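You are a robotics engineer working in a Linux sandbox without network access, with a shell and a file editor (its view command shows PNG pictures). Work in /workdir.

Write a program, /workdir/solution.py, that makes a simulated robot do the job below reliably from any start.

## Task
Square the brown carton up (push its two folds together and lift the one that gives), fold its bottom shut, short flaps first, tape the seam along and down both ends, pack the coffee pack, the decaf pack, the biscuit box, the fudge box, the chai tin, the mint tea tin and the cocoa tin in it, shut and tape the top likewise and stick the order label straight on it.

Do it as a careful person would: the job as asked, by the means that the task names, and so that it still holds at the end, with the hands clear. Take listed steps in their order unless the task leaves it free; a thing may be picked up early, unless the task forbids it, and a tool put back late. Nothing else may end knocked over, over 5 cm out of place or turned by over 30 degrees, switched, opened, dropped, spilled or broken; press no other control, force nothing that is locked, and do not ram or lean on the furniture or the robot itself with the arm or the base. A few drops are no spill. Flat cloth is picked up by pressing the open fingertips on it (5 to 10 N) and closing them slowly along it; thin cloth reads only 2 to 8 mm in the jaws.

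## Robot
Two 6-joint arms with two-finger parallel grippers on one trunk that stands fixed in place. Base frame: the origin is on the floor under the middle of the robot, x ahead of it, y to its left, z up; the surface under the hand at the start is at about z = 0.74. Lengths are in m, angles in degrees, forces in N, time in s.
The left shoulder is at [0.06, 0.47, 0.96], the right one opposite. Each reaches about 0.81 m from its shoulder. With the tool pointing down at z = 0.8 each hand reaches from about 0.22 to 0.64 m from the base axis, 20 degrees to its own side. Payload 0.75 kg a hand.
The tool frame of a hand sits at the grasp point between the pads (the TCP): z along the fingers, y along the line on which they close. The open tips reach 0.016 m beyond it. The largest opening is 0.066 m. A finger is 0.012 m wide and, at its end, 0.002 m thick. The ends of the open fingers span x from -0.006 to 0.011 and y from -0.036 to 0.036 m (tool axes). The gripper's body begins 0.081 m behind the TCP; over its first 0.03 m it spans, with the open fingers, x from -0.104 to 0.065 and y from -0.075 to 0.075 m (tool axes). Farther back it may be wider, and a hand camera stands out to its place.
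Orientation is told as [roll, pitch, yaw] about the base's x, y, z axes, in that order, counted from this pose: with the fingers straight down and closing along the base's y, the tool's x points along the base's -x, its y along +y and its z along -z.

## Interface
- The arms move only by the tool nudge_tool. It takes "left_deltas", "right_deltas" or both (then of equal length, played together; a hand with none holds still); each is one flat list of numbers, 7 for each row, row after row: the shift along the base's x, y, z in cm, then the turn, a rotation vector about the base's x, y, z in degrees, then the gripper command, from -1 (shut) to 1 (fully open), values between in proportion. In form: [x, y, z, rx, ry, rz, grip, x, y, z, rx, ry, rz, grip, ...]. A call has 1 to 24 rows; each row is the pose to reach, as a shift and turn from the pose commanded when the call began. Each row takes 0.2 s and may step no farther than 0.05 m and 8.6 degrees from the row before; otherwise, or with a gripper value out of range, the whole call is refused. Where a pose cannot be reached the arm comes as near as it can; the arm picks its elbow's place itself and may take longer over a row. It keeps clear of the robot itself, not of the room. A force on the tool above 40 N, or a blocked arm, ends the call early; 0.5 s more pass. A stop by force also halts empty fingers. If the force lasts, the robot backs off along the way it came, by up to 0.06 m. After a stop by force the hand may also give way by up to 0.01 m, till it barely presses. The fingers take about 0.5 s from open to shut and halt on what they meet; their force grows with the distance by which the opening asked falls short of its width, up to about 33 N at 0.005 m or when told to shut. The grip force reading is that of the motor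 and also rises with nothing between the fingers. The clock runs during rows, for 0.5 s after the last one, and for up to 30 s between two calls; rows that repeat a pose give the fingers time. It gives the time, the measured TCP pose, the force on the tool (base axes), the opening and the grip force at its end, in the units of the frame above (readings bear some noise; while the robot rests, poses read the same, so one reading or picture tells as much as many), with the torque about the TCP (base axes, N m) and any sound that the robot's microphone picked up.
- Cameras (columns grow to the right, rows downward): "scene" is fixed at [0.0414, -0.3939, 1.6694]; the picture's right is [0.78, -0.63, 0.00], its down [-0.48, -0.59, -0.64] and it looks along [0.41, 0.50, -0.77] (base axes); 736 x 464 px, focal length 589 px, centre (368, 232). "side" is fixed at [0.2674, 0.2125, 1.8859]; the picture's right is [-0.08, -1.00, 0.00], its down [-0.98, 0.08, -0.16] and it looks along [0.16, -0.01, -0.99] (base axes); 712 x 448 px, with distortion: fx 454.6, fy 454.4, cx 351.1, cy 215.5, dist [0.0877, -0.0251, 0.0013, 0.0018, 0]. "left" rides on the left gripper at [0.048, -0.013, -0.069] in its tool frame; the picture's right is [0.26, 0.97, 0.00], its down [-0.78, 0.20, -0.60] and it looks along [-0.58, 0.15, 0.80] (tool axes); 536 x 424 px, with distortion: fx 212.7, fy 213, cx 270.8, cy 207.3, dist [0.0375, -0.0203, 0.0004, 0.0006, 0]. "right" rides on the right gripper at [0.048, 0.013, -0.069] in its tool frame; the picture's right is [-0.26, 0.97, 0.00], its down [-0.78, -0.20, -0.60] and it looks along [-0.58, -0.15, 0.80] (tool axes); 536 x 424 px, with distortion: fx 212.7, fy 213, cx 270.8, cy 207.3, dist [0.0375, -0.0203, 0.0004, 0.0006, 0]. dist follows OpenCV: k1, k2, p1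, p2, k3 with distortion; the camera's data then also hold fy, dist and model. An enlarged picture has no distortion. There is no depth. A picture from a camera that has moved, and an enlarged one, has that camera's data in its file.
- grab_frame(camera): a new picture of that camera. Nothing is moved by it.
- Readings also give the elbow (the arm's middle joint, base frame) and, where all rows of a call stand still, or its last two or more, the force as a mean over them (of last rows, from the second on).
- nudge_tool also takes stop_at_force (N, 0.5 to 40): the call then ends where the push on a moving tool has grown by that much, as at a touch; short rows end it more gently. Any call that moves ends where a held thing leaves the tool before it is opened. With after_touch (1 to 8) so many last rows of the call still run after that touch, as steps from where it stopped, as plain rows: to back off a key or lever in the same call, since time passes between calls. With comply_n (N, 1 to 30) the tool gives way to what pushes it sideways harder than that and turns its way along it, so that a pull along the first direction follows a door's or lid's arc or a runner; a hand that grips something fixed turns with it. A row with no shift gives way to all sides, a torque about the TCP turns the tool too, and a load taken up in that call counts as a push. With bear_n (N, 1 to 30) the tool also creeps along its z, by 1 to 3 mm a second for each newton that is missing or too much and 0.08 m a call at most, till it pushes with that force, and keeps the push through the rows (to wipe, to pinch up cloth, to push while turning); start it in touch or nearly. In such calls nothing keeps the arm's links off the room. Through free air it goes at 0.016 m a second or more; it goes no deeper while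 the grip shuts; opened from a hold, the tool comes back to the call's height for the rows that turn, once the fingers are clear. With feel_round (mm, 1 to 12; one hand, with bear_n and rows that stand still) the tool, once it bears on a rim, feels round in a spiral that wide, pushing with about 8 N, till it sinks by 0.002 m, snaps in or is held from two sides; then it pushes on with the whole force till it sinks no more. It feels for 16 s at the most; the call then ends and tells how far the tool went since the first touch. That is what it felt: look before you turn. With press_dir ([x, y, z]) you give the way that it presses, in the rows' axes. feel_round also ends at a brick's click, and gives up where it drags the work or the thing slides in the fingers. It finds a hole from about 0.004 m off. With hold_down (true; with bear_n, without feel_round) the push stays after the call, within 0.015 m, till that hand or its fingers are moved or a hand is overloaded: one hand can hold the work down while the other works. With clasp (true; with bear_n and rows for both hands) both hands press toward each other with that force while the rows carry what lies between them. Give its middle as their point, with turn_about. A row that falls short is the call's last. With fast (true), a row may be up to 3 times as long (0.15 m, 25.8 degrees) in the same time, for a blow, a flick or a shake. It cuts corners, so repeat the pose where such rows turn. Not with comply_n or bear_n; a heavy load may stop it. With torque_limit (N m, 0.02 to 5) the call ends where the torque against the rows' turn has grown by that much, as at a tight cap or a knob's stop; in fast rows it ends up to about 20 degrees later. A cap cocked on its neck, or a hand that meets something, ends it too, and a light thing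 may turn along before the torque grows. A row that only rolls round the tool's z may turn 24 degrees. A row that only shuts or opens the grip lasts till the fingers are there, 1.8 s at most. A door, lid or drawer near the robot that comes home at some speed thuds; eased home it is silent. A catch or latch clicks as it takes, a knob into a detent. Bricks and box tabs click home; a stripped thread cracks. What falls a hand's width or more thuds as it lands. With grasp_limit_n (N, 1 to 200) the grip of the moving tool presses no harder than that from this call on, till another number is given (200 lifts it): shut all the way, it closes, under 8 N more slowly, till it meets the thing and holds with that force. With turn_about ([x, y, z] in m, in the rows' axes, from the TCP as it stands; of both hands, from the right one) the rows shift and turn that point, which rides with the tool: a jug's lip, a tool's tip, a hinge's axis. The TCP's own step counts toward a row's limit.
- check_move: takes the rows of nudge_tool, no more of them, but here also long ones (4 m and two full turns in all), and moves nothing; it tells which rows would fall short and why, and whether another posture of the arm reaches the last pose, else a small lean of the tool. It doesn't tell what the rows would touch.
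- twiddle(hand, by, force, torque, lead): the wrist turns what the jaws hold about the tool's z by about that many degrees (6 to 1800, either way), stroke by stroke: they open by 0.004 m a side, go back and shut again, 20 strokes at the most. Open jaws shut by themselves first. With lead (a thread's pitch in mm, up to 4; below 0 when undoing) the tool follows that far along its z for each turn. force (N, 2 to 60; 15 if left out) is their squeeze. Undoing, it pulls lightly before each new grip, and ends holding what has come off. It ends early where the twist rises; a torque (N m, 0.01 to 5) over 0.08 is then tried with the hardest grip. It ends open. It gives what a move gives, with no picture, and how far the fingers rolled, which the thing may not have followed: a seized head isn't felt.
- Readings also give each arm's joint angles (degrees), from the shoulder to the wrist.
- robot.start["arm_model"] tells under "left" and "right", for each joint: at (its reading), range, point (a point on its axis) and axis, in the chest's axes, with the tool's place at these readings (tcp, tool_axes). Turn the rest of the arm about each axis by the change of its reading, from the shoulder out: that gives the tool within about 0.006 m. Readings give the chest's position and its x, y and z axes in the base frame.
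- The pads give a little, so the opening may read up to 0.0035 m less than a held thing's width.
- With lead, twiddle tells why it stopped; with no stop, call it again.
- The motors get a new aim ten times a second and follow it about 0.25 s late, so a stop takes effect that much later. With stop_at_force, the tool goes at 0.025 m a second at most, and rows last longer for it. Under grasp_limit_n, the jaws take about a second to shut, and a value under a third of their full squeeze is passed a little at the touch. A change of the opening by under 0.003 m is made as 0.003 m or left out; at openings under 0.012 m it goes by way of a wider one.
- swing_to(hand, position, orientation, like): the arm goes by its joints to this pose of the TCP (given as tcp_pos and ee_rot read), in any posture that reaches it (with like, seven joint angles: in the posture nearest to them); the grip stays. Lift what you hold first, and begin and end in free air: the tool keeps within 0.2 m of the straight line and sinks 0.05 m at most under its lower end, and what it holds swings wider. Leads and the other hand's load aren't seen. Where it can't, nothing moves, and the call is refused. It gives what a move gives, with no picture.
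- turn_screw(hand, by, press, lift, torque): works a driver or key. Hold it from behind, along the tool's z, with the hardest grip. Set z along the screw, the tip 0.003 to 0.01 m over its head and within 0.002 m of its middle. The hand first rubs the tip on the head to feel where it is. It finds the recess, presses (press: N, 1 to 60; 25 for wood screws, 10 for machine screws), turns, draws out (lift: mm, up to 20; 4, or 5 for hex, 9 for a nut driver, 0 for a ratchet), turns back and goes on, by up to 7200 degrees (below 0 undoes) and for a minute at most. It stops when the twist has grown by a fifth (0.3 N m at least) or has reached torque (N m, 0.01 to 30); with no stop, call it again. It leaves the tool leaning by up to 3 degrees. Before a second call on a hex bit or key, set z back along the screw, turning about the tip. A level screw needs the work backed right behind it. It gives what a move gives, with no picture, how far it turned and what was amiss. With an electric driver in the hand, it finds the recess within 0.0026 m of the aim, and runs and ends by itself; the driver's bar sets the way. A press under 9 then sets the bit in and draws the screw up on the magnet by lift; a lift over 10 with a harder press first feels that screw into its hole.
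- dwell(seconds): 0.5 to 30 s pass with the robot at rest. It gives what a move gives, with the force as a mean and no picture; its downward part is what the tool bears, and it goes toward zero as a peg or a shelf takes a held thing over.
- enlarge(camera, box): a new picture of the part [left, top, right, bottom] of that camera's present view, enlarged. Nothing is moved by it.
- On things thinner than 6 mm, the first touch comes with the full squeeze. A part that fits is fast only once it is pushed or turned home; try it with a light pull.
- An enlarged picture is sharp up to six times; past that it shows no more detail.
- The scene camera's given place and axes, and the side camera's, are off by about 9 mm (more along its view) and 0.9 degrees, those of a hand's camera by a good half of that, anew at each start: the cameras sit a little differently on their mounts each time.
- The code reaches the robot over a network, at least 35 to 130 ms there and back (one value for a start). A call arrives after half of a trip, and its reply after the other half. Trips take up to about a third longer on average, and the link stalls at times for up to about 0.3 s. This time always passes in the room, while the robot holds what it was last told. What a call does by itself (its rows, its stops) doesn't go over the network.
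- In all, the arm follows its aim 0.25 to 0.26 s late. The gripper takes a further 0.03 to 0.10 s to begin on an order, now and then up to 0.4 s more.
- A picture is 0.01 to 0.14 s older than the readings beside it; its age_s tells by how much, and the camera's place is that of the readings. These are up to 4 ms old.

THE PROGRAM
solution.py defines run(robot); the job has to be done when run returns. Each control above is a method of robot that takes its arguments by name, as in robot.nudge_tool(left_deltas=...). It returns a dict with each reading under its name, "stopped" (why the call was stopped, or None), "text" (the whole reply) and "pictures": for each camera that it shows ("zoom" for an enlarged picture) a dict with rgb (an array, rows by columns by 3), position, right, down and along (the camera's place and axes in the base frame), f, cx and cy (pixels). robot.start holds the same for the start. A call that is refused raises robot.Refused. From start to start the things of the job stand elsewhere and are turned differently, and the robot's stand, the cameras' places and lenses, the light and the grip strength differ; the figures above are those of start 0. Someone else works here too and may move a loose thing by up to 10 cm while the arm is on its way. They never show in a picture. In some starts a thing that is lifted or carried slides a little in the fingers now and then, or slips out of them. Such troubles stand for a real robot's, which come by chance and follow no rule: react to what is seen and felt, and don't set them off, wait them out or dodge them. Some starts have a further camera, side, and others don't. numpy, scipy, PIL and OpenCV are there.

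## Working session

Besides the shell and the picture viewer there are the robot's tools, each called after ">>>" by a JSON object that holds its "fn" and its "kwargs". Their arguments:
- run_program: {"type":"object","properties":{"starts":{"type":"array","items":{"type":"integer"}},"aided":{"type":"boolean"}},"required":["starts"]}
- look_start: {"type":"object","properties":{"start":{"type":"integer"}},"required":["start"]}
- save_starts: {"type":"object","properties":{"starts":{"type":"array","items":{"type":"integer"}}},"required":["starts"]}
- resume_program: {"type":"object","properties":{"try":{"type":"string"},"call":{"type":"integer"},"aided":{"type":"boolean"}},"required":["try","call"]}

Start 0 reads:
time: 0.0
left_tcp_pos: [0.3576, 0.3431, 1.0049]
left_ee_rot: [0.2, 0.7, -0.1]
left_force: [-0.7, -0.6, -0.3]
left_ft_torque: [0.02, 0.02, -0.04]
left_opening: 0.0659
left_grasp_force: 0.1
left_joint angles: [23.1, -5.2, 0.0, 106.6, 0.1, 79.3, 22.9]
left_elbow: [0.09, 0.4571, 1.2641]
right_tcp_pos: [0.2854, 0.0338, 0.9481]
right_ee_rot: [-0.9, 0.5, 0.2]
right_force: [0.0, -0.1, -0.6]
right_ft_torque: [-0.01, 0.01, 0.0]
right_opening: 0.0659
right_grasp_force: 0.1
right_joint angles: [65.9, 45.8, 0.0, 40.2, 0.1, 95.1, 65.6]
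right_elbow: [0.1651, -0.236, 1.1271]
chest position: [0.0, -0.0002, 0.9601]
chest axes: [[1.0, 0.0, 0.0], [0.0, 1.0, 0.0], [0.0, 0.0, 1.0]]
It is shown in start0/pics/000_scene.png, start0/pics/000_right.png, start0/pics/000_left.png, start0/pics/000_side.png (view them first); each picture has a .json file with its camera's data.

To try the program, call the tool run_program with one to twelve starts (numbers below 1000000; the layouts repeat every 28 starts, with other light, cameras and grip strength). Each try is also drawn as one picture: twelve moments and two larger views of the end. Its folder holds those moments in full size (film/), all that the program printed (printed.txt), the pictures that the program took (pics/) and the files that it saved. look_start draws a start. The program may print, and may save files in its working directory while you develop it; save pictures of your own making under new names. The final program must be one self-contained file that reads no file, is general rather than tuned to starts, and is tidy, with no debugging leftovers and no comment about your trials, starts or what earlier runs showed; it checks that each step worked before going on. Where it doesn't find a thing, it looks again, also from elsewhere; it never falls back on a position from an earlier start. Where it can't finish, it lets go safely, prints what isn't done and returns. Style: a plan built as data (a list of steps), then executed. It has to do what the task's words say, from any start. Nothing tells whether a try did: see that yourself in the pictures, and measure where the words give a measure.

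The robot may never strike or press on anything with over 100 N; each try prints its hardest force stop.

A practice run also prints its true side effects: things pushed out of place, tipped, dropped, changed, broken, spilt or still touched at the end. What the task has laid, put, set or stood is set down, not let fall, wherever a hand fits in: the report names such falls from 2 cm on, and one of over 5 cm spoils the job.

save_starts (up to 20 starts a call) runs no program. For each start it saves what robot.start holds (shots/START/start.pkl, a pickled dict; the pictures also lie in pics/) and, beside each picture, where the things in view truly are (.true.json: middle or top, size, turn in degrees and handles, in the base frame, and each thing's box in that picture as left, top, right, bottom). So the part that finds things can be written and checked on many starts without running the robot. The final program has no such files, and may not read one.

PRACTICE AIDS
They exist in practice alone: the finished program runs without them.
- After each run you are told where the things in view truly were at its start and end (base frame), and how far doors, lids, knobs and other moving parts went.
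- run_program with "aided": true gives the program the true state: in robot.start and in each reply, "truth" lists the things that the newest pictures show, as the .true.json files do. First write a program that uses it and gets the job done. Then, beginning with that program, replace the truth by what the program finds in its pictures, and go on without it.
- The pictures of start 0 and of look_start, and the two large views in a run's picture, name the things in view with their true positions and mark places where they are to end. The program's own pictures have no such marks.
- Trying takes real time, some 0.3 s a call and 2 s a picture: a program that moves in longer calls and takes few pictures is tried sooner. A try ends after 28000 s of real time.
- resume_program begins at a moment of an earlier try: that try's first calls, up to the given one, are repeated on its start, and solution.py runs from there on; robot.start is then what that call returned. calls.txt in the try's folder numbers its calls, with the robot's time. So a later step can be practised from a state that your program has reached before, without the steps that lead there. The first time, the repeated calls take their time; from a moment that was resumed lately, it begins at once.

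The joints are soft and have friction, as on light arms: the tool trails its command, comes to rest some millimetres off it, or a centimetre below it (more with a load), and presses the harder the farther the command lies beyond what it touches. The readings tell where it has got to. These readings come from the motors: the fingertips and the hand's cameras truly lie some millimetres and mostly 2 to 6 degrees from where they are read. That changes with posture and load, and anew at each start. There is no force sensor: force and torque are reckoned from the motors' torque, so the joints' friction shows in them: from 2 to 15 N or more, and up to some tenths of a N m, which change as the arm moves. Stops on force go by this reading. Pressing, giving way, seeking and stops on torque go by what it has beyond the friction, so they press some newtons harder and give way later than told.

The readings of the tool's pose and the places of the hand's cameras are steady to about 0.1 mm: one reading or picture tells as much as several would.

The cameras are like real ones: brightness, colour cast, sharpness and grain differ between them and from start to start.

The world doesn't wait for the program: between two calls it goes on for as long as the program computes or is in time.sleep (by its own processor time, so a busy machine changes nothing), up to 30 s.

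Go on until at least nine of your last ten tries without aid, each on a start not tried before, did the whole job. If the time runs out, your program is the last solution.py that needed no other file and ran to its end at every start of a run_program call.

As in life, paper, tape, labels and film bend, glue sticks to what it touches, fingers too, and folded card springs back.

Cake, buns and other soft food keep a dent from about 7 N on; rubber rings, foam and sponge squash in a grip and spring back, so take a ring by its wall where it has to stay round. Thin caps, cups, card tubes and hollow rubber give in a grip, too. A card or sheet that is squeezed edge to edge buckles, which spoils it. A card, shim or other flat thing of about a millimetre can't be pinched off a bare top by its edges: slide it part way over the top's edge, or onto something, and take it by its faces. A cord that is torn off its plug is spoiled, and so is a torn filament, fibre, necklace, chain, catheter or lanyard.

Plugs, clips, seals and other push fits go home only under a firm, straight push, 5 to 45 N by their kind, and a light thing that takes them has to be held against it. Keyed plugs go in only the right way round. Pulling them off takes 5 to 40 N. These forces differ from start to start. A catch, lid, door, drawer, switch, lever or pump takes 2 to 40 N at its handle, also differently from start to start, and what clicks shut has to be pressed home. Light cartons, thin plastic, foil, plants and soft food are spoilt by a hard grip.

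```bash
cd /workdir; ls -laR . | head -50; cat start0/pics/*.json | head -200; nproc; free -g; python3 -V
```

```text
.:
total 16
drwxr-xr-x  4 agent agent 4096 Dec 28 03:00 .
drwxr-xr-x 22 root  root  4096 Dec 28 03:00 ..
drwxr-xr-x  2 agent agent 4096 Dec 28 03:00 pics
drwxr-xr-x  3 agent agent 4096 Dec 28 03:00 start0

./pics:
total 8
drwxr-xr-x 2 agent agent 4096 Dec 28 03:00 .
drwxr-xr-x 4 agent agent 4096 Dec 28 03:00 ..

./start0:
total 12
drwxr-xr-x 3 agent agent 4096 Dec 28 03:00 .
drwxr-xr-x 4 agent agent 4096 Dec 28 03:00 ..
drwxr-xr-x 2 agent agent 4096 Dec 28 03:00 pics

./start0/pics:
total 1432
drwxr-xr-x 2 agent agent   4096 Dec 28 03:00 .
drwxr-xr-x 3 agent agent   4096 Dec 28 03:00 ..
-rw-r--r-- 1 agent agent    274 Jan  1  1970 000_left.json
-rw-r--r-- 1 agent agent 345390 Jan  1  1970 000_left.png
-rw-r--r-- 1 agent agent    278 Jan  1  1970 000_right.json
-rw-r--r-- 1 agent agent 263525 Jan  1  1970 000_right.png
-rw-r--r-- 1 agent agent    198 Jan  1  1970 000_scene.json
-rw-r--r-- 1 agent agent 446106 Jan  1  1970 000_scene.png
-rw-r--r-- 1 agent agent    276 Jan  1  1970 000_side.json
-rw-r--r-- 1 agent agent 378031 Jan  1  1970 000_side.png
{"position": [0.3098, 0.331, 1.0743], "right": [-0.2552, 0.9668, 0.0079], "down": [0.783, 0.2017, 0.5884], "along": [0.5673, 0.1564, -0.8085], "f": 212.7, "cx": 270.8, "cy": 207.3, "fy": 213.0, "dist": [0.0375, -0.0203, 0.0004, 0.0006, 0], "model": "radial", "age_s": 0.034}{"position": [0.2376, 0.0472, 1.0161], "right": [0.2507, 0.9679, -0.0163], "down": [0.7819, -0.1926, 0.5929], "along": [0.5707, -0.1613, -0.8051], "f": 212.7, "cx": 270.8, "cy": 207.3, "fy": 213.0, "dist": [0.0375, -0.0203, 0.0004, 0.0006, 0], "model": "radial", "age_s": 0.031}{"position": [0.0414, -0.3939, 1.6694], "right": [0.7763, -0.6303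, 0.0], "down": [-0.4827, -0.5946, -0.643], "along": [0.4053, 0.4992, -0.7659], "f": 589.2, "cx": 368.0, "cy": 232.0, "age_s": 0.025}{"position": [0.2674, 0.2125, 1.8859], "right": [-0.0771, -0.997, 0.0], "down": [-0.9846, 0.0761, -0.1572], "along": [0.1568, -0.0121, -0.9876], "f": 454.6, "cx": 351.1, "cy": 215.5, "fy": 454.4, "dist": [0.0877, -0.0251, 0.0013, 0.0018, 0], "model": "radial", "age_s": 0.026}2
               total        used        free      shared  buff/cache   available
Mem:               3           0           3           0           0           3
Swap:              0           0           0
Python 3.13.15
```

View /workdir/start0/pics/000_scene.png

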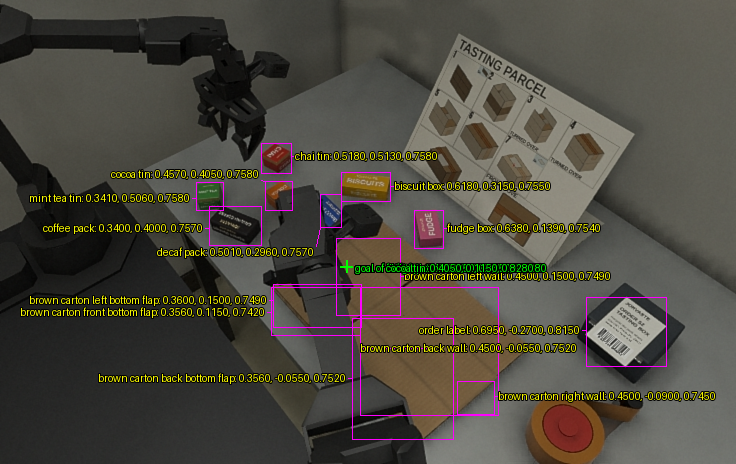

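View /workdir/start0/pics/000_side.png

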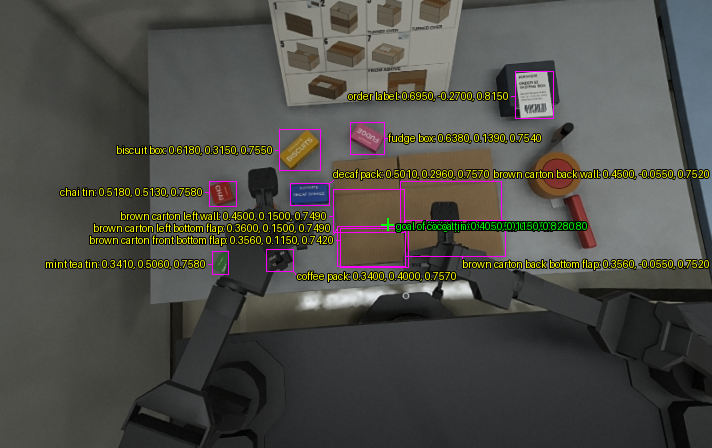

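View /workdir/start0/pics/000_left.png

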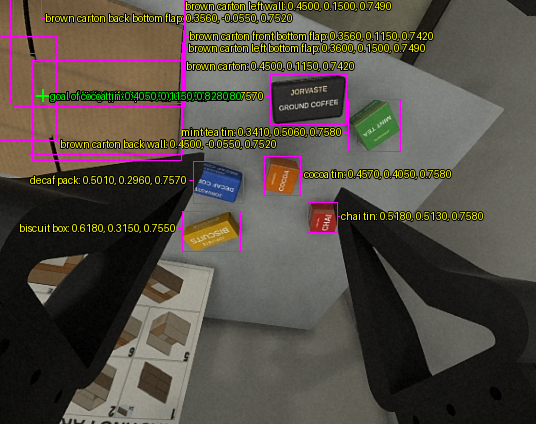

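View /workdir/start0/pics/000_right.png

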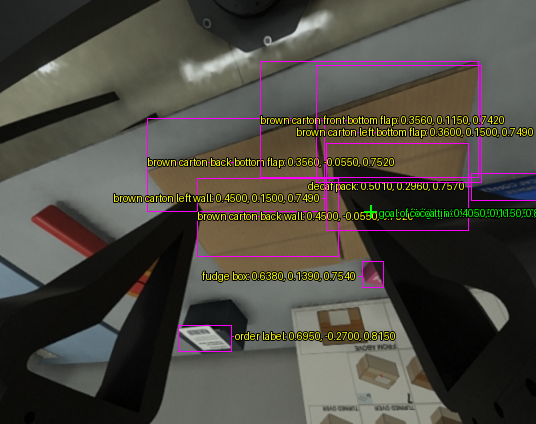

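>>> {"fn": "save_starts", "kwargs": {"starts": [0,1,2,3,4,5,6,7,8,9,10,11,12,13]}}

```text
shots/0: start.pkl, pics/000_scene.true.json, pics/000_right.true.json, pics/000_left.true.json, pics/000_side.true.json
shots/1: start.pkl, pics/000_scene.true.json, pics/000_right.true.json, pics/000_left.true.json, pics/000_side.true.json
shots/2: start.pkl, pics/000_scene.true.json, pics/000_right.true.json, pics/000_left.true.json, pics/000_side.true.json
shots/3: start.pkl, pics/000_scene.true.json, pics/000_right.true.json, pics/000_left.true.json, pics/000_side.true.json
shots/4: start.pkl, pics/000_scene.true.json, pics/000_right.true.json, pics/000_left.true.json, pics/000_side.true.json
shots/5: start.pkl, pics/000_scene.true.json, pics/000_right.true.json, pics/000_left.true.json, pics/000_side.true.json
shots/6: start.pkl, pics/000_scene.true.json, pics/000_right.true.json, pics/000_left.true.json, pics/000_side.true.json
shots/7: start.pkl, pics/000_scene.true.json, pics/000_right.true.json, pics/000_left.true.json, pics/000_side.true.json
shots/8: start.pkl, pics/000_scene.true.json, pics/000_right.true.json, pics/000_left.true.json, pics/000_side.true.json
shots/9: start.pkl, pics/000_scene.true.json, pics/000_right.true.json, pics/000_left.true.json, pics/000_side.true.json
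shots/10: start.pkl, pics/000_scene.true.json, pics/000_right.true.json, pics/000_left.true.json, pics/000_side.true.json
shots/11: start.pkl, pics/000_scene.true.json, pics/000_right.true.json, pics/000_left.true.json, pics/000_side.true.json
shots/12: start.pkl, pics/000_scene.true.json, pics/000_right.true.json, pics/000_left.true.json, pics/000_side.true.json
shots/13: start.pkl, pics/000_scene.true.json, pics/000_right.true.json, pics/000_left.true.json, pics/000_side.true.json
```

>>> {"fn": "look_start", "kwargs": {"start": 1}}

```text
time: 0.0
left_tcp_pos: [0.3216, 0.3587, 1.0093]
left_ee_rot: [0.3, 0.7, -0.1]
left_force: [0.3, -0.2, -0.3]
left_ft_torque: [0.01, 0.0, -0.01]
left_opening: 0.0659
left_grasp_force: 0.1
left_joint angles: [23.0, -12.6, 0.0, 113.5, 0.0, 79.9, 22.9]
left_elbow: [0.053, 0.473, 1.2659]
right_tcp_pos: [0.3495, -0.0468, 1.0187]
right_ee_rot: [-0.8, 0.6, 0.3]
right_force: [0.4, 0.2, -0.3]
right_ft_torque: [0.01, -0.02, -0.02]
right_opening: 0.0659
right_grasp_force: 0.0
right_joint angles: [55.6, 34.7, 0.0, 46.5, 0.0, 99.8, 55.3]
right_elbow: [0.1841, -0.2891, 1.1731]
chest position: [0.0, -0.0, 0.9599]
chest axes: [[1.0, 0.0, 0.0], [0.0, 1.0, 0.0], [0.0, 0.0, 1.0]]
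pictures: runs/002_start1/pics/000_scene.png, runs/002_start1/pics/000_right.png, runs/002_start1/pics/000_left.png, runs/002_start1/pics/000_side.png
```

```bash
cd /workdir; cat shots/0/pics/000_side.true.json; echo; python3 -c "
import pickle
s=pickle.load(open('shots/0/start.pkl','rb'))
for k,v in s.items():
    if k=='pictures': print({c:{a:(b.shape if a=='rgb' else b) for a,b in p.items()} for c,p in v.items()})
    else: print(k,':',v)
"; pip list 2>/dev/null
```

```text
{"time_s": 0.0, "things": [{"name": "brown carton", "centre": [0.45, 0.115, 0.742], "size": [0.24, 0.101, 0.004], "yaw": -90.0, "tilt": 0, "foot_top_z": [0.74, 0.743]}, {"name": "coffee pack", "centre": [0.34, 0.4, 0.757], "size": [0.095, 0.048, 0.034], "yaw": 113.0, "tilt": 0, "foot_top_z": [0.74, 0.774], "box": [266, 249, 293, 271]}, {"name": "brown carton inside", "top": [0.405, 0.115, 0.828], "size": [0.228, 0.158], "yaw": -90.0}, {"name": "decaf pack", "centre": [0.501, 0.296, 0.757], "size": [0.095, 0.048, 0.034], "yaw": -92.0, "tilt": 0, "foot_top_z": [0.74, 0.774], "box": [290, 183, 329, 205]}, {"name": "biscuit box", "centre": [0.618, 0.315, 0.755], "size": [0.1, 0.045, 0.03], "yaw": -50.0, "tilt": 0, "foot_top_z": [0.74, 0.77], "box": [279, 129, 320, 170]}, {"name": "fudge box", "centre": [0.638, 0.139, 0.754], "size": [0.075, 0.045, 0.028], "yaw": 56.0, "tilt": 0, "foot_top_z": [0.74, 0.768], "box": [350, 122, 384, 154]}, {"name": "chai tin", "centre": [0.518, 0.513, 0.758], "size": [0.048, 0.048, 0.036], "yaw": -165.0, "tilt": 0, "foot_top_z": [0.74, 0.776], "box": [209, 181, 236, 206]}, {"name": "mint tea tin", "centre": [0.341, 0.506, 0.758], "size": [0.048, 0.048, 0.036], "yaw": -32.0, "tilt": 0, "foot_top_z": [0.74, 0.776], "box": [212, 251, 228, 274]}, {"name": "cocoa tin", "centre":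 [0.457, 0.405, 0.758], "size": [0.048, 0.048, 0.036], "yaw": -176.0, "tilt": 0, "foot_top_z": [0.74, 0.776]}, {"name": "order label", "centre": [0.695, -0.27, 0.815], "size": [0.076, 0.114, 0.0], "yaw": -90.0, "tilt": 0, "foot_top_z": [0.814, 0.816], "box": [515, 71, 553, 118]}, {"name": "brown carton back bottom flap", "centre": [0.356, -0.055, 0.752], "handles": [[0.321, -0.094, 0.752]], "moves": "turns", "axis": [0.0, -1.0, 0.0], "pivot": [0.399, -0.055, 0.752], "now": 0.0, "shut_open": [90.0, 0.0], "box": [405, 220, 505, 256]}, {"name": "brown carton front bottom flap", "centre": [0.356, 0.115, 0.742], "handles": [[0.321, 0.154, 0.742]], "moves": "turns", "axis": [0.0, 1.0, 0.0], "pivot": [0.399, 0.115, 0.742], "now": 0.0, "shut_open": [90.0, 0.0], "box": [340, 228, 408, 267]}, {"name": "brown carton left bottom flap", "centre": [0.36, 0.15, 0.749], "handles": [[0.325, 0.123, 0.75]], "moves": "turns", "axis": [0.0, -1.0, 0.03], "pivot": [0.403, 0.15, 0.749], "now": 0.0, "shut_open": [90.0, 0.0], "box": [337, 226, 405, 266]}, {"name": "brown carton back wall", "centre": [0.45, -0.055, 0.752], "moves": "turns", "axis": [-1.0, 0.0, 0.0], "pivot": [0.45, -0.175, 0.75], "now": 178.0, "shut_open": [90.0, 0.0], "box": [400, 181, 501, 228]}, {"name": "brown carton left wall", "centre": [0.45, 0.15, 0.749], "moves": "turns", "axis": [-1.0, 0.0, 0.0], "pivot": [0.45, 0.065, 0.75], "now": 2.0, "shut_open": [90.0, 0.0], "box": [333, 189, 404, 232]}, {"name": "brown carton right wall", "centre": [0.45, -0.09, 0.745], "moves": "turns", "axis": [-1.0, 0.0, 0.0], "pivot": [0.45, -0.005, 0.743], "now": 2.0, "shut_open": [90.0, 0.0]}]}
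stopped : None
text : time: 0.0
left_tcp_pos: [0.3576, 0.3431, 1.0049]
left_ee_rot: [0.2, 0.7, -0.1]
left_force: [-0.7, -0.6, -0.3]
left_ft_torque: [0.02, 0.02, -0.04]
left_opening: 0.0659
left_grasp_force: 0.1
left_joint angles: [23.1, -5.2, 0.0, 106.6, 0.1, 79.3, 22.9]
left_elbow: [0.09, 0.4571, 1.2641]
right_tcp_pos: [0.2854, 0.0338, 0.9481]
right_ee_rot: [-0.9, 0.5, 0.2]
right_force: [0.0, -0.1, -0.6]
right_ft_torque: [-0.01, 0.01, 0.0]
right_opening: 0.0659
right_grasp_force: 0.1
right_joint angles: [65.9, 45.8, 0.0, 40.2, 0.1, 95.1, 65.6]
right_elbow: [0.1651, -0.236, 1.1271]
chest position: [0.0, -0.0002, 0.9601]
chest axes: [[1.0, 0.0, 0.0], [0.0, 1.0, 0.0], [0.0, 0.0, 1.0]]
time : 0.0
left_tcp_pos : [0.3576, 0.3431, 1.0049]
left_ee_rot : [0.2, 0.7, -0.1]
left_force : [-0.7, -0.6, -0.3]
left_ft_torque : [0.02, 0.02, -0.04]
left_opening : 0.0659
left_grasp_force : 0.1
left_joint angles : [23.1, -5.2, 0.0, 106.6, 0.1, 79.3, 22.9]
left_elbow : [0.09, 0.4571, 1.2641]
right_tcp_pos : [0.2854, 0.0338, 0.9481]
right_ee_rot : [-0.9, 0.5, 0.2]
right_force : [0.0, -0.1, -0.6]
right_ft_torque : [-0.01, 0.01, 0.0]
right_opening : 0.0659
right_grasp_force : 0.1
right_joint angles : [65.9, 45.8, 0.0, 40.2, 0.1, 95.1, 65.6]
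right_elbow : [0.1651, -0.236, 1.1271]
chest position : [0.0, -0.0002, 0.9601]
chest axes : [[1.0, 0.0, 0.0], [0.0, 1.0, 0.0], [0.0, 0.0, 1.0]]
{'scene': {'position': array([ 0.0414, -0.3939,  1.6694]), 'right': array([ 0.7763, -0.6303,  0.    ]), 'down': array([-0.4827, -0.5946, -0.643 ]), 'along': array([ 0.4053,  0.4992, -0.7659]), 'f': 589.2, 'cx': 368.0, 'cy': 232.0, 'age_s': 0.025, 'rgb': (464, 736, 3)}, 'right': {'position': array([0.2376, 0.0472, 1.0161]), 'right': array([ 0.2507,  0.9679, -0.0163]), 'down': array([ 0.7819, -0.1926,  0.5929]), 'along': array([ 0.5707, -0.1613, -0.8051]), 'f': 212.7, 'cx': 270.8, 'cy': 207.3, 'fy': 213.0, 'dist': array([ 0.0375, -0.0203,  0.0004,  0.0006,  0.    ]), 'model': 'radial', 'age_s': 0.031, 'rgb': (424, 536, 3)}, 'left': {'position': array([0.3098, 0.331 , 1.0743]), 'right': array([-0.2552,  0.9668,  0.0079]), 'down': array([0.783 , 0.2017, 0.5884]), 'along': array([ 0.5673,  0.1564, -0.8085]), 'f': 212.7, 'cx': 270.8, 'cy': 207.3, 'fy': 213.0, 'dist': array([ 0.0375, -0.0203,  0.0004,  0.0006,  0.    ]), 'model': 'radial', 'age_s': 0.034, 'rgb': (424, 536, 3)}, 'side': {'position': array([0.2674, 0.2125, 1.8859]), 'right': array([-0.0771, -0.997 ,  0.    ]), 'down': array([-0.9846,  0.0761, -0.1572]), 'along': array([ 0.1568, -0.0121, -0.9876]), 'f': 454.6, 'cx': 351.1, 'cy': 215.5, 'fy': 454.4, 'dist': array([ 0.0877, -0.0251,  0.0013,  0.0018,  0.    ]), 'model': 'radial', 'age_s': 0.026, 'rgb': (448, 712, 3)}}
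arm_model : {'left': {'at': [23.09, -5.19, 0.0, 106.62, 0.07, 79.34, 22.9], 'range': [[-175.0, 175.0], [-104.0, 70.0], [0.0, 0.0], [2.0, 178.0], [-175.0, 175.0], [-105.0, 126.0], [-175.0, 175.0]], 'point': [[0.06, 0.47, -0.048], [0.06, 0.47, 0.0], [0.06, 0.47, 0.0], [0.0896, 0.4574, 0.3042], [0.2699, 0.3805, 0.2645], [0.3601, 0.3421, 0.2447], [0.3588, 0.3425, 0.14]], 'axis': [[0.0, 0.0, -1.0], [0.3921, 0.9199, 0.0], [0.0, 0.0, 0.0], [0.3921, 0.9199, 0.0], [-0.9017, 0.3843, 0.1982], [0.3919, 0.92, -0.0012], [0.0128, -0.0041, 0.9999]], 'slides': [False, False, False, False, False, False, False], 'tcp': [0.3576, 0.3429, 0.045], 'tool_axes': [[-0.9999, 0.0022, 0.012], [0.0022, 1.0, 0.0041], [-0.012, 0.0041, -0.9999]]}, 'right': {'at': [65.86, 45.75, 0.0, 40.18, 0.13, 95.12, 65.58], 'range': [[-175.0, 175.0], [-104.0, 70.0], [0.0, 0.0], [2.0, 178.0], [-175.0, 175.0], [-105.0, 126.0], [-175.0, 175.0]], 'point': [[0.06, -0.47, -0.048], [0.06, -0.47, 0.0], [0.06, -0.47, 0.0], [0.1649, -0.236, 0.1667], [0.2465, -0.0539, 0.1809], [0.2872, 0.0371, 0.188], [0.2862, 0.0354, 0.0832]], 'axis': [[0.0, 0.0, 1.0], [-0.9126, 0.4089, 0.0], [0.0, 0.0, 0.0], [-0.9126, 0.4089, 0.0], [0.4079, 0.9103, 0.071], [-0.9126, 0.4088, 0.0023], [-0.0096, -0.0159, -0.9998]], 'slides': [False, False, False, False, False, False, False], 'tcp': [0.2854, 0.0339, -0.0117], 'tool_axes': [[-1.0, -0.0042, 0.0089], [-0.0044, 0.9999, -0.0158], [-0.0088, -0.0159, -0.9998]]}}
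```

```bash
cd /workdir; mkdir -p v; python3 -c "
from PIL import Image
import os
for cam in ['scene','side']:
  ims=[Image.open(f'shots/{i}/pics/000_{cam}.png') for i in range(6)]
  W=Image.new('RGB',(2*760,3*480))
  for k,im in enumerate(ims): W.paste(im,((k%2)*760,(k//2)*480))
  W.save(f'v/{cam}6.png')
"
```

```text
(no output)
```

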